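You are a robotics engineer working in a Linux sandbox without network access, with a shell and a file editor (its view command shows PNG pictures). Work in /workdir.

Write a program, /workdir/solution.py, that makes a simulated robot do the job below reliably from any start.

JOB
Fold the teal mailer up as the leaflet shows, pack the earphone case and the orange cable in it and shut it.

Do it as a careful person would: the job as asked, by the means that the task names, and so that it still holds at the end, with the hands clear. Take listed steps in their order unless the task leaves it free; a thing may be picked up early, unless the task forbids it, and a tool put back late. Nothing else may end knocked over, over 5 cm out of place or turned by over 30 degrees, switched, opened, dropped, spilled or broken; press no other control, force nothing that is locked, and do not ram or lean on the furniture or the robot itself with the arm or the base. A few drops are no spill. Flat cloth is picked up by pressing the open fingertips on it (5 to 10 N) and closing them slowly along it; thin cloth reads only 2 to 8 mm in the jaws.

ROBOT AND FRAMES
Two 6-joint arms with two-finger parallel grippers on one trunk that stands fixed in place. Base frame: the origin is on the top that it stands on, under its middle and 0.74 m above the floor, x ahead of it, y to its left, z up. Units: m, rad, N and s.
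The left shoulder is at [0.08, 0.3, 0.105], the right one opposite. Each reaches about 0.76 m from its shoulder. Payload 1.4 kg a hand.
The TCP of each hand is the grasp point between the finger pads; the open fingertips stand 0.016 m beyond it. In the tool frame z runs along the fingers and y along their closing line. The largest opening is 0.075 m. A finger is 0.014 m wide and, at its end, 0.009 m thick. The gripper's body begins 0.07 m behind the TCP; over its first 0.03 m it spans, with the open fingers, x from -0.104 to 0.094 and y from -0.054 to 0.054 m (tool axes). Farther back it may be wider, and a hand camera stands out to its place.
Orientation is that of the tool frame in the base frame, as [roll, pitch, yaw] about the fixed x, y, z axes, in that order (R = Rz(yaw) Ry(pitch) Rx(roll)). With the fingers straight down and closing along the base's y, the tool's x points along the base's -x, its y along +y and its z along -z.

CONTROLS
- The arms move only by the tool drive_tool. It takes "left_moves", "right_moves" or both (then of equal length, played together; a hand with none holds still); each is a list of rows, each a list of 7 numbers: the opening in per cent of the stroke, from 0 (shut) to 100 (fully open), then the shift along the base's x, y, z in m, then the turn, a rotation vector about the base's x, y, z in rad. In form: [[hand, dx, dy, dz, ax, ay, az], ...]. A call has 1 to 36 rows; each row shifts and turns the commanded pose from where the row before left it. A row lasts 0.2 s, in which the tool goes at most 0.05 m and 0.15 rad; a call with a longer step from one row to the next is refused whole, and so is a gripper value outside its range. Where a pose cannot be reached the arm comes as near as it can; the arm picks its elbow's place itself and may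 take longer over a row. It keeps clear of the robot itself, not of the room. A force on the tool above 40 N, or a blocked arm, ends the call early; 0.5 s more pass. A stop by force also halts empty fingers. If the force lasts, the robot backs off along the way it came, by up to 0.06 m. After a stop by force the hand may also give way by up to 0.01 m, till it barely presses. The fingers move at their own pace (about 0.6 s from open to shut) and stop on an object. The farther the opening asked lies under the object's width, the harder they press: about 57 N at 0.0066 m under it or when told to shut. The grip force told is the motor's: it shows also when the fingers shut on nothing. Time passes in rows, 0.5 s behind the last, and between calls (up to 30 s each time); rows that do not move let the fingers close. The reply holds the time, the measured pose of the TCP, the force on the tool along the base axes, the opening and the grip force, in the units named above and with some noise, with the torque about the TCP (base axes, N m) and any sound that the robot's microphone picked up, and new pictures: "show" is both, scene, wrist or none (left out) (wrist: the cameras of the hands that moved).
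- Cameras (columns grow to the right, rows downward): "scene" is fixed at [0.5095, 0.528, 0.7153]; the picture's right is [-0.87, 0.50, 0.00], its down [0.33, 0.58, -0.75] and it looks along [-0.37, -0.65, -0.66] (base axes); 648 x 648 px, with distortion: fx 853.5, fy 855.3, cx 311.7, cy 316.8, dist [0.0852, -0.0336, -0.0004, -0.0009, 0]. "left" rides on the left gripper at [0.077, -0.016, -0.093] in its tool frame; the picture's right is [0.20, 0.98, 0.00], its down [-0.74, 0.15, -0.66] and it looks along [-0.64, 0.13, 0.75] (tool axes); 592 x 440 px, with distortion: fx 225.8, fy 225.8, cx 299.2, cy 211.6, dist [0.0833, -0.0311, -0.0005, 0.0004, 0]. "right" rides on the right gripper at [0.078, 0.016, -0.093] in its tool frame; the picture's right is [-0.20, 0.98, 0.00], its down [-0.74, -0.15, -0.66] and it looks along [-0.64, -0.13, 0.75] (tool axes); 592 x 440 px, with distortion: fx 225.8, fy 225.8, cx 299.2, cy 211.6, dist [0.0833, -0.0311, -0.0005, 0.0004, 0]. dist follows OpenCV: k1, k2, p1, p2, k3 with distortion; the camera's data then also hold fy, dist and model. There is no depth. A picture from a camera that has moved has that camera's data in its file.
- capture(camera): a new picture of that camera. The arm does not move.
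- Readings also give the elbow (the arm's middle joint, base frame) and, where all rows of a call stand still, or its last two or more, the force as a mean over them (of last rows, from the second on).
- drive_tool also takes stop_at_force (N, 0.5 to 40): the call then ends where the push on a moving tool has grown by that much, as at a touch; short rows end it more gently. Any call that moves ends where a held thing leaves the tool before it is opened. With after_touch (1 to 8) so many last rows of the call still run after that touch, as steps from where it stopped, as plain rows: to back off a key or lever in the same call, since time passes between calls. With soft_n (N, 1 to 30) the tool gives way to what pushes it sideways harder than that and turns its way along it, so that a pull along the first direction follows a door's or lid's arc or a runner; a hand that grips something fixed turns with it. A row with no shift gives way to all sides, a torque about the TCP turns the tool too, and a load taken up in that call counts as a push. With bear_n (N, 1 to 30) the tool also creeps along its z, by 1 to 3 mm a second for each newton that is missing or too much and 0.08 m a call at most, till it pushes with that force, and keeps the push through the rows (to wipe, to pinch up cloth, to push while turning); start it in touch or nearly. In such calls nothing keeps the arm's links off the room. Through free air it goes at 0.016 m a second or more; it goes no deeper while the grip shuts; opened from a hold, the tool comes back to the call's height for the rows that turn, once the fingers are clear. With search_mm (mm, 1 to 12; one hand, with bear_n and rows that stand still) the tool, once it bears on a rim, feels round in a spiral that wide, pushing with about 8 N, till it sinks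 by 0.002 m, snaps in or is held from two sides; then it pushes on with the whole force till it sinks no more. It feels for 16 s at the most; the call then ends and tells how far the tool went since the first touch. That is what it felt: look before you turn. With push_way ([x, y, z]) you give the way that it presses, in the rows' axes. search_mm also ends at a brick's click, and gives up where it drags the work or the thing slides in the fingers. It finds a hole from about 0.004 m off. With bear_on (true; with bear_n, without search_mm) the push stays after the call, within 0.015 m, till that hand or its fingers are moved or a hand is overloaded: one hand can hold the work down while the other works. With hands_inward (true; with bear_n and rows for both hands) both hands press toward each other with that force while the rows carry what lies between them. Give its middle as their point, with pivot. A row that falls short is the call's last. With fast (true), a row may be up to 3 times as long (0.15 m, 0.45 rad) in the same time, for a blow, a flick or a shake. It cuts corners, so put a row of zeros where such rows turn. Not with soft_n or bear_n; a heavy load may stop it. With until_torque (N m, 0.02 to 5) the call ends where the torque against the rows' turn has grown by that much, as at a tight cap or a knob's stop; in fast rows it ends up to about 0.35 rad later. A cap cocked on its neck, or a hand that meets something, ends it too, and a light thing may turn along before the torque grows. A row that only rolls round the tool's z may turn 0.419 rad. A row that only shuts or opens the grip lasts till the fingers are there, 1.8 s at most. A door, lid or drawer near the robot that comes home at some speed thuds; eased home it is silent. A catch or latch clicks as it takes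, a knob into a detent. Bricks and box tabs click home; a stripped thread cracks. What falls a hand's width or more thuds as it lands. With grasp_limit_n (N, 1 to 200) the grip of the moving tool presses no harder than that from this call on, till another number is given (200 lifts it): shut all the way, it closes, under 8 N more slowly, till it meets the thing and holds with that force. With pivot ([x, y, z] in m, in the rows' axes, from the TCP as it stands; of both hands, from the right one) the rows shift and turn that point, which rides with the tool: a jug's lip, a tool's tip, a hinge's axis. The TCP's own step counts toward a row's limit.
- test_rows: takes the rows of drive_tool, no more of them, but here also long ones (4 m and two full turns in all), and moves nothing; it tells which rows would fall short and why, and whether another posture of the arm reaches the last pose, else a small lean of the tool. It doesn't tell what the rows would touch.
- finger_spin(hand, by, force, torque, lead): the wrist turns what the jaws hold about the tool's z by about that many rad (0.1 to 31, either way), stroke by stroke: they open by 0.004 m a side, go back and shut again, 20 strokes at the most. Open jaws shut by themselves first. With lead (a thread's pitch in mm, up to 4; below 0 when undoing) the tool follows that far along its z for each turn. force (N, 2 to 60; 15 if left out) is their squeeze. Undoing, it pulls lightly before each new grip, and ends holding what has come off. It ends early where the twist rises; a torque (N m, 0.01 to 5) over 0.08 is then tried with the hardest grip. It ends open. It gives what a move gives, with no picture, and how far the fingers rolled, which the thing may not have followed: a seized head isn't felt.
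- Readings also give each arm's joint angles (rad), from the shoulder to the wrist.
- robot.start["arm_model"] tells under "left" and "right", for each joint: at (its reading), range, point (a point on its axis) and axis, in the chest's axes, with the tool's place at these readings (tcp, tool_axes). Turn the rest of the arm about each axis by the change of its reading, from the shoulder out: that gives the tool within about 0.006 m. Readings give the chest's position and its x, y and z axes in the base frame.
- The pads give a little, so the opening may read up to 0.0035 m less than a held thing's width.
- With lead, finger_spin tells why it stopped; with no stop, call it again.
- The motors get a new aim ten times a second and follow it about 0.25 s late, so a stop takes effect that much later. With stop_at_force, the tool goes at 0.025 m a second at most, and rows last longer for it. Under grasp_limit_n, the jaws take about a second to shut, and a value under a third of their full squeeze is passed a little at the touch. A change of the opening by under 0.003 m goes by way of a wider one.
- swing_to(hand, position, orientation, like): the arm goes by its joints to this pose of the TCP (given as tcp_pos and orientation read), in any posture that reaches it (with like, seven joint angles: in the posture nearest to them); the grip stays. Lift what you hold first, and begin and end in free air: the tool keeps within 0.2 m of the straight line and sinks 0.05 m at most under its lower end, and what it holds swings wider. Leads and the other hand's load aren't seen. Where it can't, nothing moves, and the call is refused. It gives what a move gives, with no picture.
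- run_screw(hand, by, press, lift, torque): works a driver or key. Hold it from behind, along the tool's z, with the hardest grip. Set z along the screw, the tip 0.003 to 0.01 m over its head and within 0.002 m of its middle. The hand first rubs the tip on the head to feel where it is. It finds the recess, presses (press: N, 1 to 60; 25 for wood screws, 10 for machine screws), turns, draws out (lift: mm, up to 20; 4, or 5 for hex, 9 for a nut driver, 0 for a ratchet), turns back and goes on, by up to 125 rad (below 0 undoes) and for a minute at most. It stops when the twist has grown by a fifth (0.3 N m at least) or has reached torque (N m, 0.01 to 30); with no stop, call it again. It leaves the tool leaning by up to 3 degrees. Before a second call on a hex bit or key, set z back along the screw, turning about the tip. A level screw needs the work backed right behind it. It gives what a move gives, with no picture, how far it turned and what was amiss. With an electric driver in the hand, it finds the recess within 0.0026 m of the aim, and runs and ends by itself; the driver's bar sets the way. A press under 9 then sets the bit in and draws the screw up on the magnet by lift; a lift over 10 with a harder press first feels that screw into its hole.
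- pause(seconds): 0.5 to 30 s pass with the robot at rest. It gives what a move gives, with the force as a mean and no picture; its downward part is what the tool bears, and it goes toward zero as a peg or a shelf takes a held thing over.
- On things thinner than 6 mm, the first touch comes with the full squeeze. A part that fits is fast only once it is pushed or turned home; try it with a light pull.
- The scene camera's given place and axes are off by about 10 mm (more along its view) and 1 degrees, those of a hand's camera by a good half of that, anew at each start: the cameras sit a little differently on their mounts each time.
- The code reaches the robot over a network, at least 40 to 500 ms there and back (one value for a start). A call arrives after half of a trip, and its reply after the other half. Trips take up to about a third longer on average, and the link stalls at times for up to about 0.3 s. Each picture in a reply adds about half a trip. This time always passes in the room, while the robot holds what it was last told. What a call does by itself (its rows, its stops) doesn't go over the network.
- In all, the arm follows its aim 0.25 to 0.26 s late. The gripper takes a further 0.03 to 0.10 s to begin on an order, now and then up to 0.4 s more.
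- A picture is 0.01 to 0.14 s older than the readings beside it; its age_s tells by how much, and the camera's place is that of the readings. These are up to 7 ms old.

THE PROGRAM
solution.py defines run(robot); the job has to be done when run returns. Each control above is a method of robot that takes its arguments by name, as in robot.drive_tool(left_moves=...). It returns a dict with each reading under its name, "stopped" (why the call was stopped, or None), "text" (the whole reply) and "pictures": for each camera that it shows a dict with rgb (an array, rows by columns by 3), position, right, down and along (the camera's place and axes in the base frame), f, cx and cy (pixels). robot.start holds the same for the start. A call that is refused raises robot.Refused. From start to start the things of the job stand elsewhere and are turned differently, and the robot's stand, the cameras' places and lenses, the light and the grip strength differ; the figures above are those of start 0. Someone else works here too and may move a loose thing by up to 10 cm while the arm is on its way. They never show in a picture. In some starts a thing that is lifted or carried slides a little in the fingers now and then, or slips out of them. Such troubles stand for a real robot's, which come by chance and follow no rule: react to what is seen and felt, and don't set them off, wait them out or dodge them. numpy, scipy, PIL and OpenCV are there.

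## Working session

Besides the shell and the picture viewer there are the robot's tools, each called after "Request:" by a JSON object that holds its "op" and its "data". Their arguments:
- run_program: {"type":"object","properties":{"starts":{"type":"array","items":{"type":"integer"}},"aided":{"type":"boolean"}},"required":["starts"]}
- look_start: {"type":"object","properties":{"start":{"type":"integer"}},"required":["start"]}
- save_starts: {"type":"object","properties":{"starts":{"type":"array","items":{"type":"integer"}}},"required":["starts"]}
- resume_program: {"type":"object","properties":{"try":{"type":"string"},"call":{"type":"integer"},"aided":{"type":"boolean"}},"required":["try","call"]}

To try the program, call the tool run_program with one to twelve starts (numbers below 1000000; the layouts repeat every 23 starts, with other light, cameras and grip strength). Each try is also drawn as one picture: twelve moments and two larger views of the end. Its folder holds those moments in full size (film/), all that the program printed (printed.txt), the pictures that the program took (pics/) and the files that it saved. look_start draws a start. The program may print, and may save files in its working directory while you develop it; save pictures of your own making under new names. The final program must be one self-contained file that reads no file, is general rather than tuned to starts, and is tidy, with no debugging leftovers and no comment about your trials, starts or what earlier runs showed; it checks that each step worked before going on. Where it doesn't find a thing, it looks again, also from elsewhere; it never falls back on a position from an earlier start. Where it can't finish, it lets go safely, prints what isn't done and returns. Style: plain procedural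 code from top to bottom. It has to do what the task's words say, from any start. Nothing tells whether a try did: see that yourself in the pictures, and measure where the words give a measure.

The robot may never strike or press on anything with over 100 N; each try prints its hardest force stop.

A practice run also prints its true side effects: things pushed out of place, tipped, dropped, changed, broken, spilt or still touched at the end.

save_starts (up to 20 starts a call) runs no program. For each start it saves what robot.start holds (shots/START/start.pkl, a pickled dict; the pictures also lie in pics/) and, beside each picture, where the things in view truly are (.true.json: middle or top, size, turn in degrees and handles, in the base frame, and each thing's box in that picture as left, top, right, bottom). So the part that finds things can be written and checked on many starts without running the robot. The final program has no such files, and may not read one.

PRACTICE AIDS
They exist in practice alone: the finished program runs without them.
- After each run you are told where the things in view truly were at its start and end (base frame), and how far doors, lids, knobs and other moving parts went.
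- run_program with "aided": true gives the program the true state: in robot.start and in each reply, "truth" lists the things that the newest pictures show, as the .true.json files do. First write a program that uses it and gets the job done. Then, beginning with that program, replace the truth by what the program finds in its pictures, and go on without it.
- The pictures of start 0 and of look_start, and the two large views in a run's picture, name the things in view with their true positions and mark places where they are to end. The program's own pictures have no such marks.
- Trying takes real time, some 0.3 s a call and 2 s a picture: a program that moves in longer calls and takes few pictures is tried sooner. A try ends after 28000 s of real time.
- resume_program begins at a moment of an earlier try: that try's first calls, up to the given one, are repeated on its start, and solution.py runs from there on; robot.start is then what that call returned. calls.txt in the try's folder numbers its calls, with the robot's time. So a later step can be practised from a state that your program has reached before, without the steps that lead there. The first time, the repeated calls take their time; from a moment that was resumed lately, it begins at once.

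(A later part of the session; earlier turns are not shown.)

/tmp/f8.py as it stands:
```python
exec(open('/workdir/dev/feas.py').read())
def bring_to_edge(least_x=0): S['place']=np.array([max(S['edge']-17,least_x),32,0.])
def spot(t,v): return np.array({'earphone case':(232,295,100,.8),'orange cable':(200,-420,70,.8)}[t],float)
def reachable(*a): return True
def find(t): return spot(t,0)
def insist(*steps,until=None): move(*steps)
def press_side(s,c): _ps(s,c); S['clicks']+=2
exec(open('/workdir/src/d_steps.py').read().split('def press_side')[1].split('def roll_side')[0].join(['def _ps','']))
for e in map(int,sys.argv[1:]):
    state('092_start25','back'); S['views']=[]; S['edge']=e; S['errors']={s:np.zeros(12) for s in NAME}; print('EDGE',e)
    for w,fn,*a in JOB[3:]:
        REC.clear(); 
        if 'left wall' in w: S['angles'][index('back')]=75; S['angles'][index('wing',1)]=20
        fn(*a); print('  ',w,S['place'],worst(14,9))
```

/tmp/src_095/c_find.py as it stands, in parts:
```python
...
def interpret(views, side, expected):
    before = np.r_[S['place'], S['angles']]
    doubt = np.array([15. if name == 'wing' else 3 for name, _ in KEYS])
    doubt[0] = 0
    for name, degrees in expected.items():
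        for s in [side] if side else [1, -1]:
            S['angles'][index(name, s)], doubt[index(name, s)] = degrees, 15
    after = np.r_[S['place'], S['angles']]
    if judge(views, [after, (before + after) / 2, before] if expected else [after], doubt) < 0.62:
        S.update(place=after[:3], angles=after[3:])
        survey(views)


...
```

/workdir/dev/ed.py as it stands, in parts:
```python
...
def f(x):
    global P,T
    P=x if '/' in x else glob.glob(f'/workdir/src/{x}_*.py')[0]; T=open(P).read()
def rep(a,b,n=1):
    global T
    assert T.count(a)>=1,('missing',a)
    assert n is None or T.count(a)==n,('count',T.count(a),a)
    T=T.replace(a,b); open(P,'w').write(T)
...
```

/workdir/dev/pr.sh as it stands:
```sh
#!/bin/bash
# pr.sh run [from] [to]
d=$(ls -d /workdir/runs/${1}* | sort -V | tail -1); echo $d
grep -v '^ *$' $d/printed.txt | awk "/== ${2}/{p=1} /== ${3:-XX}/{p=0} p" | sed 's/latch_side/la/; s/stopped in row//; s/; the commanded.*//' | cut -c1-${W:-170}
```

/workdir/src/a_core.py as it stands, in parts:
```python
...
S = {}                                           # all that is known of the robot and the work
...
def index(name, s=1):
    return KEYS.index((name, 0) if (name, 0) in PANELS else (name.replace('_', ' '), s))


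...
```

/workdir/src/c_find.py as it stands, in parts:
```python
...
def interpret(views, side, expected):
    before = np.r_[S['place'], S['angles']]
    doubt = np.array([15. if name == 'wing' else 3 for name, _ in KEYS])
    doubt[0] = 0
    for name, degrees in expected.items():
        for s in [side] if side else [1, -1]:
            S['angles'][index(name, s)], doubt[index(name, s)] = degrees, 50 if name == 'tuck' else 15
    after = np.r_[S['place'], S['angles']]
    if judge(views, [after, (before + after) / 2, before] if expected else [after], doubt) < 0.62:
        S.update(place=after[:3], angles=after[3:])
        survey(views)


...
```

```bash
cd /workdir; cat src/e_close.py src/y_run.py
```

```text
# ---------------------------------------------------------------- packing

def overshoot(thing, seen):
    """How far the thing reaches out of the space that the wings and the tuck flap leave in the box."""
    corners = (CUBE * SIZES[thing] / 2) @ turn(Z, seen[2]).T + [*seen[:2], 0]
    return (np.abs(in_mailer(corners)[:, :2] - [-4, 0]) - [54, 79]).max()


def in_box(s, u, v, share, z, width=0):
    """The hand on its way down to (u, v); toward the back wall it leans, to keep off the lid."""
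    return at(s, (4 + share * (u - 4), v, z), turn(Y, share * np.interp(u, (-26, 13), (13, -2))) @ lean(90, 0, -90), width)


def lower(s, u, v, width):
    move(in_box(s, u, v, 0.5, 50, width), in_box(s, u, v, 0.85, 28, width), slow(in_box(s, u, v, 1, 6, width), 8), speed=15)


def lift_out(s, u, v, width, grip):
    move(lasting(in_box(s, u, v, 1, 6, width), 5), in_box(s, u, v, 0.85, 30, width), in_box(s, u, v, 0.5, 50, width),
         in_box(s, u, v, 0.2, 90, width), speed=15, grasp_limit_n=grip)


def fetch(thing, seen):
    """Bring the thing from the table to over the box; returns the hand that has it."""
    s = 1 if seen[1] > S['place'][1] else -1
    move(aside(-s), aside(s))
    seen, _, rotation = pick_up(thing, s, [(0, -50 * s)])
    try:
        move(at(s, (0, 250, 75), lean(90, 0, -80)) | watch(-s), speed=30)
        look()
        check_hold(thing, s)
        move(at(s, (4, 190, 90), lean(90, 0, -90)) | aside(-s), peer(s, 0), speed=30)
    except Trouble:
        if holds(thing, s):
            move(at(s, (0, 250, 90), lean(90, 0, -80)), speed=20)
            put_down(s, seen, rotation)
        raise
    return s


def pack(thing, u, v):
    """Lay the thing on the mailer's bottom, its length along v."""
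    S['views'] = []
    seen = find(thing)
    if overshoot(thing, seen) > 25:
        s = fetch(thing, seen)
    else:
        s, (u_now, v_now, _) = 1, in_mailer([*seen[:2], 0])
        move(watch(s), peer(s))
        if overshoot(thing, seen) < 0:
            return move(watch(s))
        lower(s, np.clip(u_now, -30, 22), np.clip(v_now, 0, 35), 50)
        lift_out(s, np.clip(u_now, -30, 22), np.clip(v_now, 0, 35), 0, 30)
    check_hold(thing, s)
    width = read_width(s) + 8
    move(in_box(s, u, v, 0.2, 90))
    lower(s, u, v, 0)
    lift_out(s, u, v, width, 200)
    move(peer(s))
    S['views'] = take(s)
    seen = spot(thing, S['views'])
    move(both(watch))
    look()
    require(seen is not None and overshoot(thing, seen) < 4, f'the {thing} does not lie well in the box')


# ---------------------------------------------------------------- the lid

def on_lid(up, v, off=-1.5, lid=0):
    return on('lid', -119.2 - up, v, off, back=88, lid=lid)[0]


def crease(moment, degrees, arm):
    """The force that bends a fresh crease, which yields at this moment (N m)."""
    return 1000 * moment * np.interp(degrees, (-5, 12, 45, 90, 150), (0, 0.9, 1, 1.2, 1.5)) / arm


def lid_grip(s, push=(0, 0, 0), width=0, v=62, up=42, ahead=0):
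    return sideways(s, on_lid(up, v) + ahead * X, width, push=push)


def wing_grip(s, push=(0, 0, 0), width=0):
    return sideways(s, on_lid(44, 58, -3), width, tilt=70, push=push)


def holding(s, push=(0, 0, 0)):
    """A step in which the shut hand stays where it is and pushes."""
    return {s: (S['goal'][s][0], 0, mailer_frame(S['place'])[:3, :3] @ push)}


def grip_lid(s):
    """Come from the side with the lid and its wing between the jaws, and set the lid upright in shutting them."""
    rims = [on('wing', -176, v, back=angle('back'), lid=angle('lid'), wing=angle('wing', s))[0] for v in (82, 135)]
    ahead = np.mean(rims, 0)[0] - on_lid(57, 0)[0]
    move(lid_grip(s, width=OPEN, v=165, up=75, ahead=ahead), slow(lid_grip(s, width=OPEN, ahead=ahead), 20),
         *shutting(lambda width: lid_grip(s, width=width, ahead=ahead * width / 50)))
    require(read_width(s) > 1.2, 'the lid is not in the jaws')


def release_lid(s):
    move(*[lid_grip(s, width=width) for width in (8, 16, 26, 40)], lid_grip(s, width=40, v=165, up=75))


def fold_wing(s, hold):
    """Fold the wing onto the lid and pinch it there, while the other hand holds the lid."""
    def fold(degrees, arm=38, up=54, off=3, load=1):
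        point, way = on('wing', -119.2 - up, 82 + arm, off, back=88, wing=degrees)
        push = way * crease(0.09, degrees, arm) * load
        point = point + (6 * push[0] - 1.5 * push[1]) * X
        thick = np.interp(degrees, (70, 110), (9, 0))
        width = np.clip(point[0] - thick - on_lid(up, 0, 0)[0] + min(22, (150 - degrees) * 0.6), 0, OPEN)
        return (sideways(s, point, width, width / 2 + thick, 0, np.interp(degrees, (75, 135), (61, 70)), push=push)
                | hold(-s, push * [-1, 1, 0]))

    move(sideways(s, (-85, 170, 130), 0, 9), fold(-20, off=10))
    move(fold(0), fold(12), fold(30), speed=10)
    for step in (fold(50), fold(70), fold(90), fold(110, 36, 52), fold(130, 33, 49, load=0.4)):
        move(step, speed=10)
    move(*[wing_grip(s, width=width) | hold(-s) for width in (24, 16, 11, 7, 4, 0, 0)], speed=12)


def release_wing(s):
    def behind(width, v, up=42):
        return sideways(s, on_lid(up, v, 0), width, 2 - width / 2, 0, np.interp(v, (60, 110), (70, 60)))

    move(behind(12, 58), behind(25, 61), behind(40, 67), behind(52, 80), behind(55, 105, 48), behind(55, 160, 75), speed=20)


def break_tuck(s):
    """Push the tuck flap over, while the other hand holds the lid; returns whether it has stayed bent."""
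    def fold(degrees):
        point, way = on('tuck', -275, 5, np.interp(degrees, (0, 90), (1, 4)), back=88, lid=2, tuck=degrees)
        push = way * crease(0.22, degrees, 42)
        return sideways(s, point + push[0] * X, 0, 9, -10, push=push) | holding(-s, push * [-1, 0, 0])

    def far_enough():
        return fingertips(s)[2, 3] < 178

    take_stock(-s)
    rest = holding(-s)
    move(sideways(s, (-82, 160, 205), 0, 9, -10), sideways(s, (-82, 5, 218), 0, 9, -10))
    insist(*map(fold, (0, 10, 20, 30, 38, 46, 54, 62, 70, 78, 86, 94, 100)), until=far_enough)
    went = far_enough()
    move(sideways(s, (-28, 8, 202), 0, 9, -10) | rest, sideways(s, (-48, 15, 222), 0, 9, -10),
         sideways(s, (-50, 30, 235), 0, 9, -10), speed=12)
    move(sideways(s, (-40, 170, 200), OPEN), profile(s))
    look(tuck=40)
    return angle('tuck') > (25 if went else 35)


def corner(s, lid, tuck, push, slack=0, arm=34):
    """The front pad's edge lies on the tuck flap and the rear pad's, but for the slack, on the lid."""
    front = on('tuck', -229 - arm, 5, back=88, lid=lid, tuck=tuck)[0]
    behind, inward = on('lid', -195, 5, back=88, lid=lid)
    across, _, up = turn(Y, lid - 36).T
    width = min(OPEN, (front - behind) @ inward / (across @ inward) + slack)
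    return sideways(s, front + 6 * up, width, width / 2, lid - 36, push=push)


def take_corner(s):
    """Press the tuck flap down until the jaws have the lid's corner between them."""
    def fold(degrees, slack=18, arm=42):
        return corner(s, 2, degrees, -Z * np.interp(degrees, (45, 100), (0, 5)), slack, arm)

    move(sideways(s, (-40, 170, 205), 60, 30, -20), sideways(s, (-45, 30, 238), 60, 30, -34), fold(25))
    insist(*map(fold, (45, 58, 70, 82, 92, 101)), fold(103, 10, 39), fold(104, 2, 36))
    move(lasting(corner(s, 2, 106, -7 * Z), 3))
    release_wing(-s)
    move(lasting(corner(s, 2, 114, -6 * Z), 4) | profile(-s))
    look(tuck=112, wing=103, lid=8)
    require(angle('tuck') > 98, 'the tuck flap is not held in')
    require(min(angle('wing', 1), angle('wing', -1)) > 80, 'a wing of the lid stands out')


def profile(s):
    """A pose from which the hand's camera sees the lid and its tuck flap edge on."""
    return sideways(s, (15, 170, 150), OPEN, tilt=55)


def shut_lid(s):
    """Swing the lid down with the tuck flap held in, bearing down on it so that the box stays put."""
    def swing(lid):
        forward, _, outward = turn(Y, lid - 2).T
        return lasting(corner(s, lid, 114, forward - np.interp(lid, (15, 45, 70), (5.5, 3, 2)) * outward), 2)

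    def press(lid, up, width, roll, force):
        return sideways(s, on_lid(up, 5, 4, lid), width, -width / 2 - 2, roll, push=(0, 0, -force))

    for lid in (8, 16, 26, 36, 46, 54, 62, 69, 76):
        move(swing(lid), speed=12)
    look(lid=76, tuck=100)
    move(lasting(press(77, 76, 52, 25, 3), 4))
    move(lasting(press(80, 70, 56, 5, 3), 3), lasting(press(85, 66, 58, -8, 4), 3))
    move(press(92, 64, 60, -15, 8), speed=8)
    wait(8)
    move(slow(sideways(s, (7, 5, 78), 60, -32, -15), 10), sideways(s, (20, 12, 150), 60, -32, tilt=50))
    move(both(watch))
    look(lid=94, tuck=86)


def lid_is_shut():
    return angle('lid') > 84 and angle('tuck') > 68 and min(angle('wing', 1), angle('wing', -1)) > 55


def hold_lid():
    require(angle('lid') < 25, 'the lid does not stand open')
    grip_lid(-1)
    check_unmoved()
    carry(working_place(), lambda: lid_grip(-1) | profile(1))
    look()


def fold_wings():
    fold_wing(1, lid_grip)
    release_lid(-1)
    fold_wing(-1, wing_grip)
    release_wing(1)
    move(profile(1))
    S['angles'][index('wing', -1)] = 170
    look(side=1, wing=100)
    require(angle('wing') > 75, "the lid's wing stands out")


def close_lid():
    if not lid_is_shut():
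        hold_lid()
        fold_wings()
        require(any(break_tuck(1) for _ in range(3)), 'the tuck flap does not bend')
        take_corner(1)
        shut_lid(1)
    require(lid_is_shut(), 'the lid is not down with its flaps inside')


# ---------------------------------------------------------------- the job

JOB = [('finding the mailer', find_blank),
       ('clearing the way', park_case),
       ("laying the mailer at the table's edge", calibrate_at_edge),
       ('lifting the lid', lift_lid),
       ('raising the back wall', raise_back),
       ('raising the front wall', raise_front),
       ('setting the back wall upright', set_back),
       ('folding in the left ears', fold_ears, 1),
       ('folding in the right ears', fold_ears, -1),
       ('rolling the left wall', roll_side, 1),
       ('rolling the right wall', roll_side, -1),
       ('squaring the box', centre),
       ('packing the earphone case', pack, 'earphone case', 13, 32),
       ('packing the orange cable', pack, 'orange cable', -26, 14),
       ('shutting the lid', close_lid)]


def regroup():
    """After a setback: take the hands away and see afresh how things stand."""
    withdraw()
    S['views'] = take(1, -1, 0)
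    if 'edge' in S:
        survey(S['views'])
        if S['edge'] - S['place'][0] < 60 or angle('back') > 35:
            move(both(watch))
            look()


def attempt(words, step, *arguments):
    """Whether the step works out within a few tries."""
    for setbacks in range(5):
        try:
            if setbacks:
                regroup()
            settle()
            step(*arguments)
            return True
        except Trouble as trouble:
            print(f'Trouble in {words}: {trouble}')
    return False


def run(robot):
    begin(robot)
    for number, step in enumerate(JOB):
        if not attempt(*step):
            with suppress(Trouble):
                withdraw()
            print('Not done:', ', '.join(words for words, *_ in JOB[number:]))
            return
    move(both(aside))
    print('The mailer is folded, packed and shut.')
```

```bash
cd /workdir; cat dev/ed.py; cat dev/mk.py | head -80; python3 - <<'E'
exec(open('dev/ed.py').read())
f('c')
rep("""            S['angles'][index(name, s)], doubt[index(name, s)] = degrees, 50 if name == 'tuck' else 15
""","""            S['angles'][index(name, s)], doubt[index(name, s)] = degrees, 15
    if expected.get('tuck', 0) > 105:  # if it has slipped out of the jaws, it has sprung far back
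        doubt[index('tuck')] = 50
""")
E
grep -n "105" src/c_find.py; python3 /tmp/f8.py 375 350
```

```text
"""exec me; then f('d'); rep(a,b); saved at once"""
import glob
def f(x):
    global P,T
    P=x if '/' in x else glob.glob(f'/workdir/src/{x}_*.py')[0]; T=open(P).read()
def rep(a,b,n=1):
    global T
    assert T.count(a)>=1,('missing',a)
    assert n is None or T.count(a)==n,('count',T.count(a),a)
    T=T.replace(a,b); open(P,'w').write(T)
def between(a,b,new):
    global T
    i=T.index(a); j=T.index(b,i+1) if b else len(T); T=T[:i]+new+T[j:]; open(P,'w').write(T)
#!/usr/bin/env python3
"""mk.py [truth] [last=stage] [from=run:stage] [skip=a,b]"""
import sys,glob,pickle,base64,zlib
A=dict((a.split('=')+[1])[:2] for a in sys.argv[1:])
src=''.join(open(f).read() for f in sorted(glob.glob('/workdir/src/[a-y]_*.py')))+open('/workdir/dev/truth.py').read()+open('/workdir/dev/shim.py').read()
res=None
if 'exp' in A: src+=open('/workdir/dev/'+A['exp']+'.py').read()
if 'from' in A:
    r,st=A['from'].split(':'); blobs=[]
    for d in sum((sorted(glob.glob(f'/workdir/runs/{x}*')) for x in r.split(',')),[]):
        s=pickle.load(open(d+'/snaps.pkl','rb'))
        if st in s: blobs.append(s[st]); print(d.split('/')[-1],s[st][2],end='; ')
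    res=base64.b64encode(zlib.compress(pickle.dumps(blobs))).decode()
src+=f"\nTRUTH={'truth' in A}\nLAST={A.get('last')!r}\nSKIP={A.get('skip','').split(',')!r}\nPICS={A.get('pics','').split(',')!r}\nRESUME={res!r}\n"
compile(src,'solution.py','exec'); open('/workdir/solution.py','w').write(src); print('built',src.count('\n'))
25:    if expected.get('tuck', 0) > 105:  # if it has slipped out of the jaws, it has sprung far back
EDGE 375
   lifting the lid [358.  32.   0.] 
   raising the back wall [358.  32.   0.] 
   raising the front wall [358.  32.   0.] 
   setting the back wall upright [358.  32.   0.] 
   folding in the left ears [305.   0. -14.] 
   folding in the right ears [305.   0.  14.] 
   rolling the left wall [297.  25.  12.] 
   rolling the right wall [297. -25. -12.] 
   squaring the box [305.   0.   0.] 
   packing the earphone case [305.   0.   0.] 
   packing the orange cable [305.   0.   0.] 
   shutting the lid [305.   0.   0.] 
EDGE 350
   lifting the lid [333.  32.   0.] lift_lid:11r(8,0,0)
   raising the back wall [333.  32.   0.] 
   raising the front wall [333.  32.   0.] 
   setting the back wall upright [333.  32.   0.] set_back:9r(3,0,0) set_back:18r(10,0,0)
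   folding in the left ears [305.   0. -14.] 
   folding in the right ears [305.   0.  14.] 
   rolling the left wall [297.  25.  12.] 
   rolling the right wall [297. -25. -12.] 
   squaring the box [305.   0.   0.] 
   packing the earphone case [305.   0.   0.] 
   packing the orange cable [305.   0.   0.] 
   shutting the lid [305.   0.   0.] 
```

```bash
cd /workdir; cp -r src /tmp/src_099; python3 dev/mk.py last=earsL
```

```text
built 1771
```

Request:
{"op": "run_program", "data": {"starts": [42,64,67,84], "aided": true}}

```text
start 42: the program ran to its end; ended at 319 s after 149 calls; force stops 0; side effects: none; picture: runs/099_start42/film.png
truly, at the start (base frame, m): teal mailer middle [0.257, -0.153, 0.002], turned 69.0 degrees; earphone case middle [0.131, 0.174, 0.01], turned 73.0 degrees; teal mailer inside top [0.253, -0.152, 0.003], turned 69.0 degrees; orange cable middle [0.136, -0.447, 0.009], turned -179.0 degrees; teal mailer left front ear middle [0.298, -0.292, 0.002], turned to -0.0 degrees (shut 90.0, open 0.0); teal mailer front wall middle [0.339, -0.184, 0.002], turned to 0.0 degrees (shut 90.0, open 0.0); teal mailer left outer wall middle [0.213, -0.27, 0.002], turned to -0.0 degrees (shut 90.0, open 0.0); teal mailer left wall top middle [0.201, -0.303, 0.002], turned to 0.0 degrees (shut 90.0, open 0.0); teal mailer left inner wall middle [0.189, -0.335, 0.002], turned to 0.0 degrees (shut 90.0, open 0.0); teal mailer right front ear middle [0.379, -0.076, 0.002], turned to -0.0 degrees (shut 90.0, open 0.0); teal mailer right inner wall middle [0.325, 0.028, 0.002], turned to 0.0 degrees (shut 90.0, open 0.0); teal mailer left back ear middle [0.135, -0.23, 0.002], turned to 0.0 degrees (shut 90.0, open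 0.0); teal mailer right outer wall middle [0.301, -0.036, 0.002], turned to -0.0 degrees (shut 90.0, open 0.0); teal mailer back wall middle [0.174, -0.122, 0.002], turned to -0.0 degrees (shut 90.0, open 0.0); teal mailer right wall top middle [0.313, -0.004, 0.002], turned to 0.0 degrees (shut 90.0, open 0.0); teal mailer right back ear middle [0.216, -0.015, 0.002], turned to 0.0 degrees (shut 90.0, open 0.0)
truly, at the end (base frame, m): teal mailer middle [0.329, 0.011, 0.002], turned 81.0 degrees; earphone case middle [0.243, 0.301, 0.01], turned 102.0 degrees; teal mailer inside top [0.325, 0.011, 0.003], turned 81.0 degrees; orange cable middle [0.136, -0.447, 0.009], turned -179.0 degrees; teal mailer left lid wing middle [0.238, -0.082, 0.118], turned to 7.4 degrees (shut 90.0, open 0.0); teal mailer right lid wing middle [0.268, 0.127, 0.118], turned to 0.0 degrees (shut 90.0, open 0.0); teal mailer left front ear middle [0.38, -0.112, 0.031], turned to -23.5 degrees (shut 90.0, open 0.0); teal mailer left inner wall middle [0.299, -0.181, 0.003], turned to 0.0 degrees (shut 90.0, open 0.0); teal mailer left wall top middle [0.304, -0.147, 0.002], turned to 0.1 degrees (shut 90.0, open 0.0); teal mailer right front ear middle [0.376, 0.092, 0.034], turned to 94.1 degrees (shut 90.0, open 0.0); teal mailer right inner wall middle [0.358, 0.202, 0.002], turned to -0.0 degrees (shut 90.0, open 0.0); teal mailer right wall top middle [0.353, 0.169, 0.002], turned to 0.7 degrees (shut 90.0, open 0.0); teal mailer left outer wall middle [0.31, -0.113, 0.002], turned to 0.6 degrees (shut 90.0, open 0.0); teal mailer right outer wall middle [0.348, 0.134, 0.002], turned to 0.0 degrees (shut 90.0, open 0.0); teal mailer right back ear middle [0.304, 0.1, 0.036],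 turned to 102.8 degrees (shut 90.0, open 0.0); teal mailer left back ear middle [0.239, -0.089, 0.029], turned to -29.4 degrees (shut 90.0, open 0.0)
truly, parts that move: teal mailer left front ear turns from 90 (shut) to 0 (open) degrees: -0 at the start, -44.5 to -0 on the way, -23.5 at the end; teal mailer front wall turns from 90 (shut) to 0 (open) degrees: 0 at the start, -2.5 to 152.4 on the way, 85.1 at the end; teal mailer left outer wall turns from 90 (shut) to 0 (open) degrees: -0 at the start, -0 to 0.8 on the way, 0.6 at the end; teal mailer left wall top turns from 90 (shut) to 0 (open) degrees: 0 at the start, 0 to 0.1 on the way, 0.1 at the end; teal mailer left inner wall turns from 90 (shut) to 0 (open) degrees: 0 at the start, 0 to 0.1 on the way, 0 at the end; teal mailer right front ear turns from 90 (shut) to 0 (open) degrees: -0 at the start, -49.8 to 159.6 on the way, 94.1 at the end; teal mailer right inner wall turns from 90 (shut) to 0 (open) degrees: 0 at the start, 0 to 0 on the way, -0 at the end; teal mailer left back ear turns from 90 (shut) to 0 (open) degrees: 0 at the start, -68.1 to 0.2 on the way, -29.4 at the end

start 64: the program ran to its end; ended at 341 s after 158 calls; force stops 0; side effects: none; picture: runs/099_start64/film.png
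truly, at the start (base frame, m): teal mailer middle [0.192, -0.151, 0.002], turned 69.0 degrees; earphone case middle [0.161, 0.177, 0.01], turned 73.0 degrees; teal mailer inside top [0.188, -0.15, 0.003], turned 69.0 degrees; orange cable middle [0.213, -0.431, 0.009], turned -179.0 degrees; yellow cloth middle [0.181, -0.615, 0.006]; teal mailer left inner wall middle [0.123, -0.333, 0.002], turned to 0.0 degrees (shut 90.0, open 0.0); teal mailer left wall top middle [0.135, -0.301, 0.002], turned to 0.0 degrees (shut 90.0, open 0.0); teal mailer left front ear middle [0.232, -0.29, 0.002], turned to -0.0 degrees (shut 90.0, open 0.0); teal mailer left outer wall middle [0.148, -0.268, 0.002], turned to -0.0 degrees (shut 90.0, open 0.0); blue towel middle [-0.093, -0.617, 0.01]; teal mailer right inner wall middle [0.261, 0.03, 0.002], turned to 0.0 degrees (shut 90.0, open 0.0); teal mailer left back ear middle [0.07, -0.228, 0.002], turned to 0.0 degrees (shut 90.0, open 0.0); teal mailer right wall top middle [0.249, -0.002, 0.002], turned to 0.0 degrees (shut 90.0, open 0.0); teal mailer front wall middle [0.274, -0.183, 0.002], turned to 0.0 degrees (shut 90.0, open 0.0); teal mailer right outer wall middle [0.237, -0.035, 0.002], turned to -0.0 degrees (shut 90.0, open 0.0); teal mailer right front ear middle [0.314, -0.075, 0.002], turned to -0.0 degrees (shut 90.0, open 0.0)
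truly, at the end (base frame, m): teal mailer middle [0.322, 0.009, 0.002], turned 81.0 degrees; earphone case middle [0.238, 0.293, 0.01], turned 102.0 degrees; teal mailer inside top [0.319, 0.01, 0.003], turned 81.0 degrees; orange cable middle [0.213, -0.431, 0.009], turned -179.0 degrees; teal mailer left lid wing middle [0.234, -0.084, 0.119], turned to 7.0 degrees (shut 90.0, open 0.0); teal mailer right lid wing middle [0.264, 0.125, 0.118], turned to 0.0 degrees (shut 90.0, open 0.0); teal mailer left front ear middle [0.372, -0.113, 0.031], turned to -20.4 degrees (shut 90.0, open 0.0); teal mailer left inner wall middle [0.293, -0.183, 0.003], turned to 0.2 degrees (shut 90.0, open 0.0); teal mailer left wall top middle [0.298, -0.149, 0.002], turned to 0.3 degrees (shut 90.0, open 0.0); teal mailer right front ear middle [0.37, 0.093, 0.034], turned to 90.2 degrees (shut 90.0, open 0.0); teal mailer right inner wall middle [0.352, 0.201, 0.002], turned to -0.0 degrees (shut 90.0, open 0.0); teal mailer right wall top middle [0.347, 0.167, 0.002], turned to 0.7 degrees (shut 90.0, open 0.0); teal mailer left outer wall middle [0.303, -0.114, 0.002], turned to 0.8 degrees (shut 90.0, open 0.0); teal mailer right outer wall middle [0.342, 0.133, 0.002], turned to 0.0 degrees (shut 90.0, open 0.0); teal mailer right back ear middle [0.299, 0.098, 0.035], turned to 102.7 degrees (shut 90.0, open 0.0); teal mailer left back ear middle [0.232, -0.089, 0.029], turned to -32.8 degrees (shut 90.0, open 0.0)
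truly, parts that move: teal mailer left inner wall turns from 90 (shut) to 0 (open) degrees: 0 at the start, 0 to 0.2 on the way, 0.2 at the end; teal mailer left wall top turns from 90 (shut) to 0 (open) degrees: 0 at the start, 0 to 0.4 on the way, 0.3 at the end; teal mailer left front ear turns from 90 (shut) to 0 (open) degrees: -0 at the start, -39.1 to -0 on the way, -20.4 at the end; teal mailer left outer wall turns from 90 (shut) to 0 (open) degrees: -0 at the start, -0 to 1.1 on the way, 0.8 at the end; teal mailer right inner wall turns from 90 (shut) to 0 (open) degrees: 0 at the start, 0 to 0 on the way, -0 at the end; teal mailer left back ear turns from 90 (shut) to 0 (open) degrees: 0 at the start, -69.1 to 0 on the way, -32.8 at the end; teal mailer right wall top turns from 90 (shut) to 0 (open) degrees: 0 at the start, 0 to 0.9 on the way, 0.7 at the end; teal mailer front wall turns from 90 (shut) to 0 (open) degrees: 0 at the start, -1.7 to 151.3 on the way, 86 at the end

start 67: the program ran to its end; ended at 341 s after 146 calls; force stops 0; side effects: none; picture: runs/099_start67/film.png
truly, at the start (base frame, m): teal mailer middle [0.245, -0.119, 0.002], turned 109.0 degrees; earphone case middle [0.174, 0.173, 0.01], turned 111.0 degrees; teal mailer inside top [0.242, -0.121, 0.003], turned 109.0 degrees; orange cable middle [0.136, -0.423, 0.009], turned 153.0 degrees; yellow cloth middle [0.181, -0.615, 0.006]; blue towel middle [-0.093, -0.617, 0.01]; teal mailer left lid wing middle [0.116, -0.277, 0.002], turned to 0.0 degrees (shut 90.0, open 0.0); teal mailer right front ear middle [0.289, 0.018, 0.002], turned to -0.0 degrees (shut 90.0, open 0.0); teal mailer right inner wall middle [0.181, 0.064, 0.002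], turned to 0.0 degrees (shut 90.0, open 0.0); teal mailer right wall top middle [0.192, 0.031, 0.002], turned to 0.0 degrees (shut 90.0, open 0.0); teal mailer left back ear middle [0.202, -0.257, 0.002], turned to 0.0 degrees (shut 90.0, open 0.0); teal mailer right outer wall middle [0.204, -0.001, 0.002], turned to -0.0 degrees (shut 90.0, open 0.0); teal mailer left inner wall middle [0.31, -0.302, 0.002], turned to 0.0 degrees (shut 90.0, open 0.0); teal mailer tuck flap middle [0.003, -0.205, 0.002], turned to -0.0 degrees (shut 90.0, open 0.0); teal mailer left wall top middle [0.299, -0.27, 0.002], turned to 0.0 degrees (shut 90.0, open 0.0); teal mailer lid middle [0.081, -0.177, 0.002], turned to -0.0 degrees (shut 90.0, open 0.0)
truly, at the end (base frame, m): teal mailer middle [0.307, -0.004, 0.002], turned 77.0 degrees; earphone case middle [0.242, 0.287, 0.01], turned 100.0 degrees; teal mailer inside top [0.303, -0.003, 0.003], turned 77.0 degrees; orange cable middle [0.136, -0.423, 0.009], turned 153.0 degrees; teal mailer left lid wing middle [0.215, -0.09, 0.119], turned to 13.6 degrees (shut 90.0, open 0.0); teal mailer right lid wing middle [0.256, 0.116, 0.118], turned to 0.2 degrees (shut 90.0, open 0.0); teal mailer left front ear middle [0.348, -0.13, 0.031], turned to -19.6 degrees (shut 90.0, open 0.0); teal mailer right front ear middle [0.36, 0.074, 0.034], turned to 94.3 degrees (shut 90.0, open 0.0); teal mailer left inner wall middle [0.264, -0.193, 0.002], turned to -0.0 degrees (shut 90.0, open 0.0); teal mailer left wall top middle [0.272, -0.16, 0.002], turned to 0.0 degrees (shut 90.0, open 0.0); teal mailer right inner wall middle [0.351, 0.185, 0.002], turned to -0.0 degrees (shut 90.0, open 0.0); teal mailer right wall top middle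 [0.343, 0.152, 0.002], turned to 0.7 degrees (shut 90.0, open 0.0); teal mailer left outer wall middle [0.279, -0.126, 0.002], turned to 0.4 degrees (shut 90.0, open 0.0); teal mailer right outer wall middle [0.335, 0.118, 0.002], turned to 0.0 degrees (shut 90.0, open 0.0); teal mailer right back ear middle [0.29, 0.087, 0.035], turned to 102.8 degrees (shut 90.0, open 0.0); teal mailer left back ear middle [0.209, -0.095, 0.029], turned to -33.0 degrees (shut 90.0, open 0.0)
truly, parts that move: teal mailer left lid wing turns from 90 (shut) to 0 (open) degrees: 0 at the start, 0 to 40.4 on the way, 13.6 at the end; teal mailer right front ear turns from 90 (shut) to 0 (open) degrees: -0 at the start, -43.9 to 160.9 on the way, 94.3 at the end; teal mailer right inner wall turns from 90 (shut) to 0 (open) degrees: 0 at the start, 0 to 0 on the way, -0 at the end; teal mailer right wall top turns from 90 (shut) to 0 (open) degrees: 0 at the start, 0 to 0.7 on the way, 0.7 at the end; teal mailer left back ear turns from 90 (shut) to 0 (open) degrees: 0 at the start, -71.5 to 0.1 on the way, -33 at the end; teal mailer right outer wall turns from 90 (shut) to 0 (open) degrees: -0 at the start, -0.1 to 0.9 on the way, 0 at the end; teal mailer left inner wall turns from 90 (shut) to 0 (open) degrees: 0 at the start, 0 to 0 on the way, -0 at the end; teal mailer tuck flap turns from 90 (shut) to 0 (open) degrees: -0 at the start, -0 to -0 on the way, 0 at the end

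start 84: the program ran to its end; ended at 252 s after 134 calls; force stops 0; side effects: none; picture: runs/099_start84/film.png
truly, at the start (base frame, m): teal mailer middle [0.247, 0.07, 0.002], turned 121.0 degrees; earphone case middle [0.208, 0.341, 0.01], turned 81.0 degrees; teal mailer inside top [0.244, 0.068, 0.003], turned 121.0 degrees; orange cable middle [0.255, -0.263, 0.009], turned 170.0 degrees; teal mailer right front ear middle [0.263, 0.213, 0.002], turned to -0.0 degrees (shut 90.0, open 0.0); teal mailer front wall middle [0.323, 0.115, 0.002], turned to 0.0 degrees (shut 90.0, open 0.0); teal mailer left inner wall middle [0.346, -0.097, 0.002], turned to 0.0 degrees (shut 90.0, open 0.0); teal mailer left wall top middle [0.329, -0.068, 0.002], turned to 0.0 degrees (shut 90.0, open 0.0); teal mailer right outer wall middle [0.184, 0.177, 0.002], turned to -0.0 degrees (shut 90.0, open 0.0); teal mailer right wall top middle [0.166, 0.207, 0.002], turned to 0.0 degrees (shut 90.0, open 0.0); teal mailer right inner wall middle [0.149, 0.237, 0.002], turned to 0.0 degrees (shut 90.0, open 0.0); teal mailer left outer wall middle [0.311, -0.038, 0.002], turned to -0.0 degrees (shut 90.0, open 0.0); yellow cloth middle [0.181, -0.465, 0.006]; teal mailer left front ear middle [0.381, 0.015, 0.002], turned to -0.0 degrees (shut 90.0, open 0.0); teal mailer left back ear middle [0.232, -0.073, 0.002], turned to 0.0 degrees (shut 90.0, open 0.0); teal mailer left lid wing middle [0.151, -0.11, 0.002], turned to 0.0 degrees (shut 90.0, open 0.0)
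truly, at the end (base frame, m): teal mailer middle [0.299, 0.001, 0.002], turned 79.0 degrees; earphone case middle [0.208, 0.341, 0.01], turned 81.0 degrees; teal mailer inside top [0.295, 0.001, 0.003], turned 79.0 degrees; orange cable middle [0.255, -0.263, 0.009], turned 170.0 degrees; teal mailer left lid wing middle [0.208, -0.089, 0.119], turned to 11.7 degrees (shut 90.0, open 0.0); teal mailer right lid wing middle [0.243, 0.118, 0.118], turned to 0.1 degrees (shut 90.0, open 0.0); teal mailer left front ear middle [0.344, -0.124, 0.031], turned to -18.5 degrees (shut 90.0, open 0.0); teal mailer right front ear middle [0.349, 0.08, 0.034], turned to 94.6 degrees (shut 90.0, open 0.0); teal mailer left inner wall middle [0.263, -0.19, 0.002], turned to -0.0 degrees (shut 90.0, open 0.0); teal mailer left wall top middle [0.269, -0.157, 0.002], turned to -0.0 degrees (shut 90.0, open 0.0); teal mailer right wall top middle [0.329, 0.158, 0.002], turned to 0.6 degrees (shut 90.0, open 0.0); teal mailer right inner wall middle [0.335, 0.191, 0.002], turned to -0.0 degrees (shut 90.0, open 0.0); teal mailer left outer wall middle [0.276, -0.122, 0.002], turned to 0.5 degrees (shut 90.0, open 0.0); teal mailer right outer wall middle [0.323, 0.123, 0.002], turned to 0.0 degrees (shut 90.0, open 0.0); teal mailer right back ear middle [0.278, 0.091, 0.035], turned to 102.6 degrees (shut 90.0, open 0.0); teal mailer left back ear middle [0.205, -0.095, 0.029], turned to -32.4 degrees (shut 90.0, open 0.0)
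truly, parts that move: teal mailer right front ear turns from 90 (shut) to 0 (open) degrees: -0 at the start, -42.5 to 160.6 on the way, 94.6 at the end; teal mailer front wall turns from 90 (shut) to 0 (open) degrees: 0 at the start, -1.7 to 150.4 on the way, 84.9 at the end; teal mailer left inner wall turns from 90 (shut) to 0 (open) degrees: 0 at the start, 0 to 0 on the way, -0 at the end; teal mailer left wall top turns from 90 (shut) to 0 (open) degrees: 0 at the start, 0 to 0 on the way, -0 at the end; teal mailer right outer wall turns from 90 (shut) to 0 (open) degrees: -0 at the start, -0.1 to 0.9 on the way, 0 at the end; teal mailer right wall top turns from 90 (shut) to 0 (open) degrees: 0 at the start, 0 to 0.7 on the way, 0.6 at the end; teal mailer right inner wall turns from 90 (shut) to 0 (open) degrees: 0 at the start, 0 to 0 on the way, -0 at the end; teal mailer left outer wall turns from 90 (shut) to 0 (open) degrees: -0 at the start, -0 to 0.6 on the way, 0.5 at the end
```

```bash
cd /workdir; grep -E "Trouble|Not done|FAILED|STOP|folded, packed" runs/099*/printed.txt | grep -v "held thing"; cat dev/pl.sh; W=170 dev/pl.sh 099_start64 setback earsL | grep -v REACH | head -60
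```

```text
#!/bin/bash
/workdir/dev/pr.sh "$@" | sed -E 's/ (C[lr]|E[BF][lr]|I[lr]|O[lr])=[0-9]+//g'
/workdir/runs/099_start64
== setback 109 t218
[110] set_back:9 l(-2,124,26) e(-1,2,1) w0 r(-95,-167,42) e(1,-1,0) w0 | 342,26,2  
[111] press_down:2 l(-2,126,-2) e(0,5,-4) w0 | 342,26,2  
[112] set_back:12 r(-97,-61,42) e(0,0,0) w0 | 342,26,2  
[113] set_back:13 r(-24,-63,21) e(-12,-3,7) w0 f24 | 345,26,3  B=144 EBl=-14 EBr=-14
[115] set_back:16 r(-91,-57,45) e(2,0,-1) w0 | 346,25,4  B=96 EBl=-34 EBr=-34 F=72 L=-0 Wr=7
[116] set_back:18 r(-48,-207,100) e(2,1,0) w0 | 346,25,4  
[117] set_back:19 l(25,173,124) e(0,2,-1) w75 r(14,-172,126) e(0,1,1) w75 | 345,26,4  
[121] LOOK set_back:20 345,26,4 B=95 EBl=-34 EBr=-34 EFl=-24 EFr=-20 F=72 Wr=7 || off 2,0,0  [0.89]
```

```bash
cd /workdir; python3 dev/mk.py
```

```text
built 1771
```

Request:
{"op": "run_program", "data": {"starts": [92,93,94,95,96,97,98,99,100,101,102,103], "aided": true}}

```text
start 92: the program ran to its end; ended at 819 s after 495 calls; force stops 0; side effects: none; picture: runs/100_start92/film.png
truly, at the start (base frame, m): teal mailer middle [0.174, -0.049, 0.002], turned 110.0 degrees; earphone case middle [0.202, 0.185, 0.01], turned 103.0 degrees; teal mailer inside top [0.17, -0.05, 0.003], turned 110.0 degrees; orange cable middle [0.159, -0.437, 0.009], turned -174.0 degrees; teal mailer left inner wall middle [0.241, -0.231, 0.002], turned to 0.0 degrees (shut 90.0, open 0.0); teal mailer left wall top middle [0.229, -0.199, 0.002], turned to 0.0 degrees (shut 90.0, open 0.0); teal mailer left front ear middle [0.295, -0.127, 0.002], turned to -0.0 degrees (shut 90.0, open 0.0); teal mailer left outer wall middle [0.217, -0.166, 0.002], turned to -0.0 degrees (shut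 90.0, open 0.0); teal mailer right front ear middle [0.216, 0.089, 0.002], turned to -0.0 degrees (shut 90.0, open 0.0); teal mailer left back ear middle [0.132, -0.187, 0.002], turned to 0.0 degrees (shut 90.0, open 0.0); teal mailer front wall middle [0.256, -0.019, 0.002], turned to 0.0 degrees (shut 90.0, open 0.0); teal mailer right inner wall middle [0.107, 0.133, 0.002], turned to 0.0 degrees (shut 90.0, open 0.0); teal mailer right wall top middle [0.119, 0.101, 0.002], turned to 0.0 degrees (shut 90.0, open 0.0); teal mailer right outer wall middle [0.131, 0.068, 0.002], turned to -0.0 degrees (shut 90.0, open 0.0); teal mailer left lid wing middle [0.046, -0.208, 0.002], turned to 0.0 degrees (shut 90.0, open 0.0); teal mailer back wall middle [0.091, -0.079, 0.002], turned to -0.0 degrees (shut 90.0, open 0.0)
truly, at the end (base frame, m): teal mailer middle [0.308, 0.008, 0.002], turned 94.0 degrees; teal mailer right wall top middle [0.301, 0.098, 0.065], turned to 83.1 degrees (shut 90.0, open 0.0); teal mailer left wall top middle [0.315, -0.082, 0.065], turned to 79.3 degrees (shut 90.0, open 0.0); teal mailer right outer wall middle [0.3, 0.101, 0.033], turned to 89.6 degrees (shut 90.0, open 0.0); teal mailer right inner wall middle [0.301, 0.094, 0.034], turned to 96.2 degrees (shut 90.0, open 0.0); teal mailer right front ear middle [0.336, 0.101, 0.034], turned to 89.6 degrees (shut 90.0, open 0.0); teal mailer left outer wall middle [0.315, -0.085, 0.033], turned to 89.6 degrees (shut 90.0, open 0.0); teal mailer right lid wing middle [0.296, 0.084, 0.039], turned to 103.1 degrees (shut 90.0, open 0.0); teal mailer left inner wall middle [0.314, -0.078, 0.035], turned to 100.0 degrees (shut 90.0, open 0.0); teal mailer left front ear middle [0.35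, -0.079, 0.034], turned to 89.5 degrees (shut 90.0, open 0.0); teal mailer lid middle [0.303, 0.008, 0.062], turned to 95.6 degrees (shut 90.0, open 0.0); teal mailer back wall middle [0.25, 0.004, 0.033], turned to 86.8 degrees (shut 90.0, open 0.0); teal mailer tuck flap middle [0.359, 0.012, 0.032], turned to 83.4 degrees (shut 90.0, open 0.0); teal mailer front wall middle [0.368, 0.013, 0.033], turned to 83.3 degrees (shut 90.0, open 0.0); yellow cloth middle [0.181, -0.615, 0.006]
truly, parts that move: teal mailer left inner wall turns from 90 (shut) to 0 (open) degrees: 0 at the start, 0 to 111.1 on the way, 100 at the end; teal mailer left wall top turns from 90 (shut) to 0 (open) degrees: 0 at the start, 0 to 90.9 on the way, 79.3 at the end; teal mailer left front ear turns from 90 (shut) to 0 (open) degrees: -0 at the start, -41.2 to 157.7 on the way, 89.5 at the end; teal mailer left outer wall turns from 90 (shut) to 0 (open) degrees: -0 at the start, -0 to 91.1 on the way, 89.6 at the end; teal mailer right front ear turns from 90 (shut) to 0 (open) degrees: -0 at the start, -46 to 166.1 on the way, 89.6 at the end; teal mailer left back ear turns from 90 (shut) to 0 (open) degrees: 0 at the start, -57.3 to 167.3 on the way, 89.5 at the end; teal mailer front wall turns from 90 (shut) to 0 (open) degrees: 0 at the start, -1.7 to 151.3 on the way, 83.3 at the end; teal mailer right inner wall turns from 90 (shut) to 0 (open) degrees: 0 at the start, 0 to 111.2 on the way, 96.2 at the end

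start 93: the program ran to its end; ended at 819 s after 468 calls; force stops 0; side effects: none; picture: runs/100_start93/film.png
truly, at the start (base frame, m): teal mailer middle [0.215, 0.088, 0.002], turned 58.0 degrees; earphone case middle [0.202, 0.36, 0.01], turned 111.0 degrees; teal mailer inside top [0.212, 0.09, 0.003], turned 58.0 degrees; orange cable middle [0.177, -0.243, 0.009], turned 172.0 degrees; yellow cloth middle [0.181, -0.465, 0.006]; teal mailer left front ear middle [0.227, -0.055, 0.002], turned to -0.0 degrees (shut 90.0, open 0.0); teal mailer right lid wing middle [0.124, 0.271, 0.002], turned to 0.0 degrees (shut 90.0, open 0.0); teal mailer front wall middle [0.289, 0.041, 0.002], turned to 0.0 degrees (shut 90.0, open 0.0); teal mailer right inner wall middle [0.319, 0.252, 0.002], turned to 0.0 degrees (shut 90.0, open 0.0); teal mailer left inner wall middle [0.112, -0.076, 0.002], turned to 0.0 degrees (shut 90.0, open 0.0); teal mailer left wall top middle [0.13, -0.047, 0.002], turned to 0.0 degrees (shut 90.0, open 0.0); teal mailer right back ear middle [0.203, 0.232, 0.002], turned to 0.0 degrees (shut 90.0, open 0.0); teal mailer left outer wall middle [0.149, -0.018, 0.002], turned to -0.0 degrees (shut 90.0, open 0.0); teal mailer right wall top middle [0.301, 0.223, 0.002], turned to 0.0 degrees (shut 90.0, open 0.0); teal mailer right outer wall middle [0.282, 0.194, 0.002], turned to -0.0 degrees (shut 90.0, open 0.0)
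truly, at the end (base frame, m): teal mailer middle [0.296, 0.011, 0.002], turned 96.0 degrees; teal mailer right wall top middle [0.287, 0.101, 0.065], turned to 87.7 degrees (shut 90.0, open 0.0); teal mailer right outer wall middle [0.287, 0.104, 0.033], turned to 89.5 degrees (shut 90.0, open 0.0); teal mailer right inner wall middle [0.287, 0.097, 0.034], turned to 91.6 degrees (shut 90.0, open 0.0); teal mailer right front ear middle [0.322, 0.104, 0.034], turned to 89.5 degrees (shut 90.0, open 0.0); teal mailer left wall top middle [0.306, -0.079, 0.065], turned to 84.2 degrees (shut 90.0, open 0.0); teal mailer right lid wing middle [0.285, 0.087, 0.04], turned to 103.1 degrees (shut 90.0, open 0.0); teal mailer left outer wall middle [0.306, -0.082, 0.033], turned to 89.6 degrees (shut 90.0, open 0.0); yellow cloth middle [0.181, -0.465, 0.006]; teal mailer left inner wall middle [0.305, -0.075, 0.034], turned to 95.1 degrees (shut 90.0, open 0.0); teal mailer left lid wing middle [0.301, -0.066, 0.04], turned to 103.2 degrees (shut 90.0, open 0.0); teal mailer left front ear middle [0.34, -0.075, 0.034], turned to 89.5 degrees (shut 90.0, open 0.0); teal mailer lid middle [0.294, 0.011, 0.062], turned to 93.0 degrees (shut 90.0, open 0.0); teal mailer back wall middle [0.24, 0.005, 0.033], turned to 89.4 degrees (shut 90.0, open 0.0); teal mailer tuck flap middle [0.349, 0.016, 0.032], turned to 86.2 degrees (shut 90.0, open 0.0); teal mailer front wall middle [0.356, 0.017, 0.033], turned to 83.9 degrees (shut 90.0, open 0.0)
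truly, parts that move: teal mailer left front ear turns from 90 (shut) to 0 (open) degrees: -0 at the start, -36.2 to 165.1 on the way, 89.5 at the end; teal mailer right lid wing turns from 90 (shut) to 0 (open) degrees: 0 at the start, 0 to 172 on the way, 103.1 at the end; teal mailer front wall turns from 90 (shut) to 0 (open) degrees: 0 at the start, -1.6 to 150 on the way, 83.9 at the end; teal mailer right inner wall turns from 90 (shut) to 0 (open) degrees: 0 at the start, 0 to 109.9 on the way, 91.6 at the end; teal mailer left inner wall turns from 90 (shut) to 0 (open) degrees: 0 at the start, 0 to 111 on the way, 95.1 at the end; teal mailer left wall top turns from 90 (shut) to 0 (open) degrees: 0 at the start, 0 to 91.5 on the way, 84.2 at the end; teal mailer right back ear turns from 90 (shut) to 0 (open) degrees: 0 at the start, -69.2 to 172 on the way, 89.5 at the end; teal mailer left outer wall turns from 90 (shut) to 0 (open) degrees: -0 at the start, -0 to 91.1 on the way, 89.6 at the end

start 94: the program ran to its end; ended at 927 s after 509 calls; force stops 0; side effects: none; picture: runs/100_start94/film.png
truly, at the start (base frame, m): teal mailer middle [0.172, -0.02, 0.002], turned 127.0 degrees; earphone case middle [0.153, 0.23, 0.01], turned 104.0 degrees; teal mailer inside top [0.169, -0.023, 0.003], turned 127.0 degrees; orange cable middle [0.181, -0.431, 0.009], turned -164.0 degrees; yellow cloth middle [0.181, -0.615, 0.006]; teal mailer right front ear middle [0.173, 0.124, 0.002], turned to -0.0 degrees (shut 90.0, open 0.0); teal mailer front wall middle [0.242, 0.032, 0.002], turned to 0.0 degrees (shut 90.0, open 0.0); blue towel middle [-0.093, -0.617, 0.01]; teal mailer left lid wing middle [0.094, -0.209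, 0.002], turned to 0.0 degrees (shut 90.0, open 0.0); teal mailer left inner wall middle [0.287, -0.176, 0.002], turned to 0.0 degrees (shut 90.0, open 0.0); teal mailer left back ear middle [0.171, -0.164, 0.002], turned to 0.0 degrees (shut 90.0, open 0.0); teal mailer left front ear middle [0.31, -0.061, 0.002], turned to -0.0 degrees (shut 90.0, open 0.0); teal mailer right outer wall middle [0.097, 0.08, 0.002], turned to -0.0 degrees (shut 90.0, open 0.0); teal mailer right wall top middle [0.077, 0.108, 0.002], turned to 0.0 degrees (shut 90.0, open 0.0); teal mailer left wall top middle [0.267, -0.149, 0.002], turned to 0.0 degrees (shut 90.0, open 0.0); teal mailer right inner wall middle [0.056, 0.136, 0.002], turned to 0.0 degrees (shut 90.0, open 0.0)
truly, at the end (base frame, m): teal mailer middle [0.296, 0.007, 0.002], turned 96.0 degrees; teal mailer right wall top middle [0.286, 0.096, 0.065], turned to 86.5 degrees (shut 90.0, open 0.0); teal mailer right outer wall middle [0.286, 0.1, 0.033], turned to 89.5 degrees (shut 90.0, open 0.0); teal mailer left wall top middle [0.306, -0.083, 0.065], turned to 85.5 degrees (shut 90.0, open 0.0); teal mailer right front ear middle [0.321, 0.1, 0.034], turned to 89.7 degrees (shut 90.0, open 0.0); teal mailer right inner wall middle [0.287, 0.093, 0.034], turned to 92.8 degrees (shut 90.0, open 0.0); teal mailer right lid wing middle [0.283, 0.083, 0.04], turned to 103.0 degrees (shut 90.0, open 0.0); teal mailer left outer wall middle [0.307, -0.086, 0.033], turned to 89.6 degrees (shut 90.0, open 0.0); teal mailer left inner wall middle [0.306, -0.079, 0.034], turned to 93.8 degrees (shut 90.0, open 0.0); teal mailer left front ear middle [0.341, -0.079, 0.034], turned to 89.7 degrees (shut 90.0, open 0.0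); teal mailer lid middle [0.292, 0.006, 0.062], turned to 94.5 degrees (shut 90.0, open 0.0); teal mailer back wall middle [0.239, 0.0, 0.033], turned to 87.9 degrees (shut 90.0, open 0.0); teal mailer tuck flap middle [0.348, 0.012, 0.032], turned to 84.6 degrees (shut 90.0, open 0.0); teal mailer front wall middle [0.356, 0.013, 0.033], turned to 83.6 degrees (shut 90.0, open 0.0); yellow cloth middle [0.181, -0.615, 0.006]
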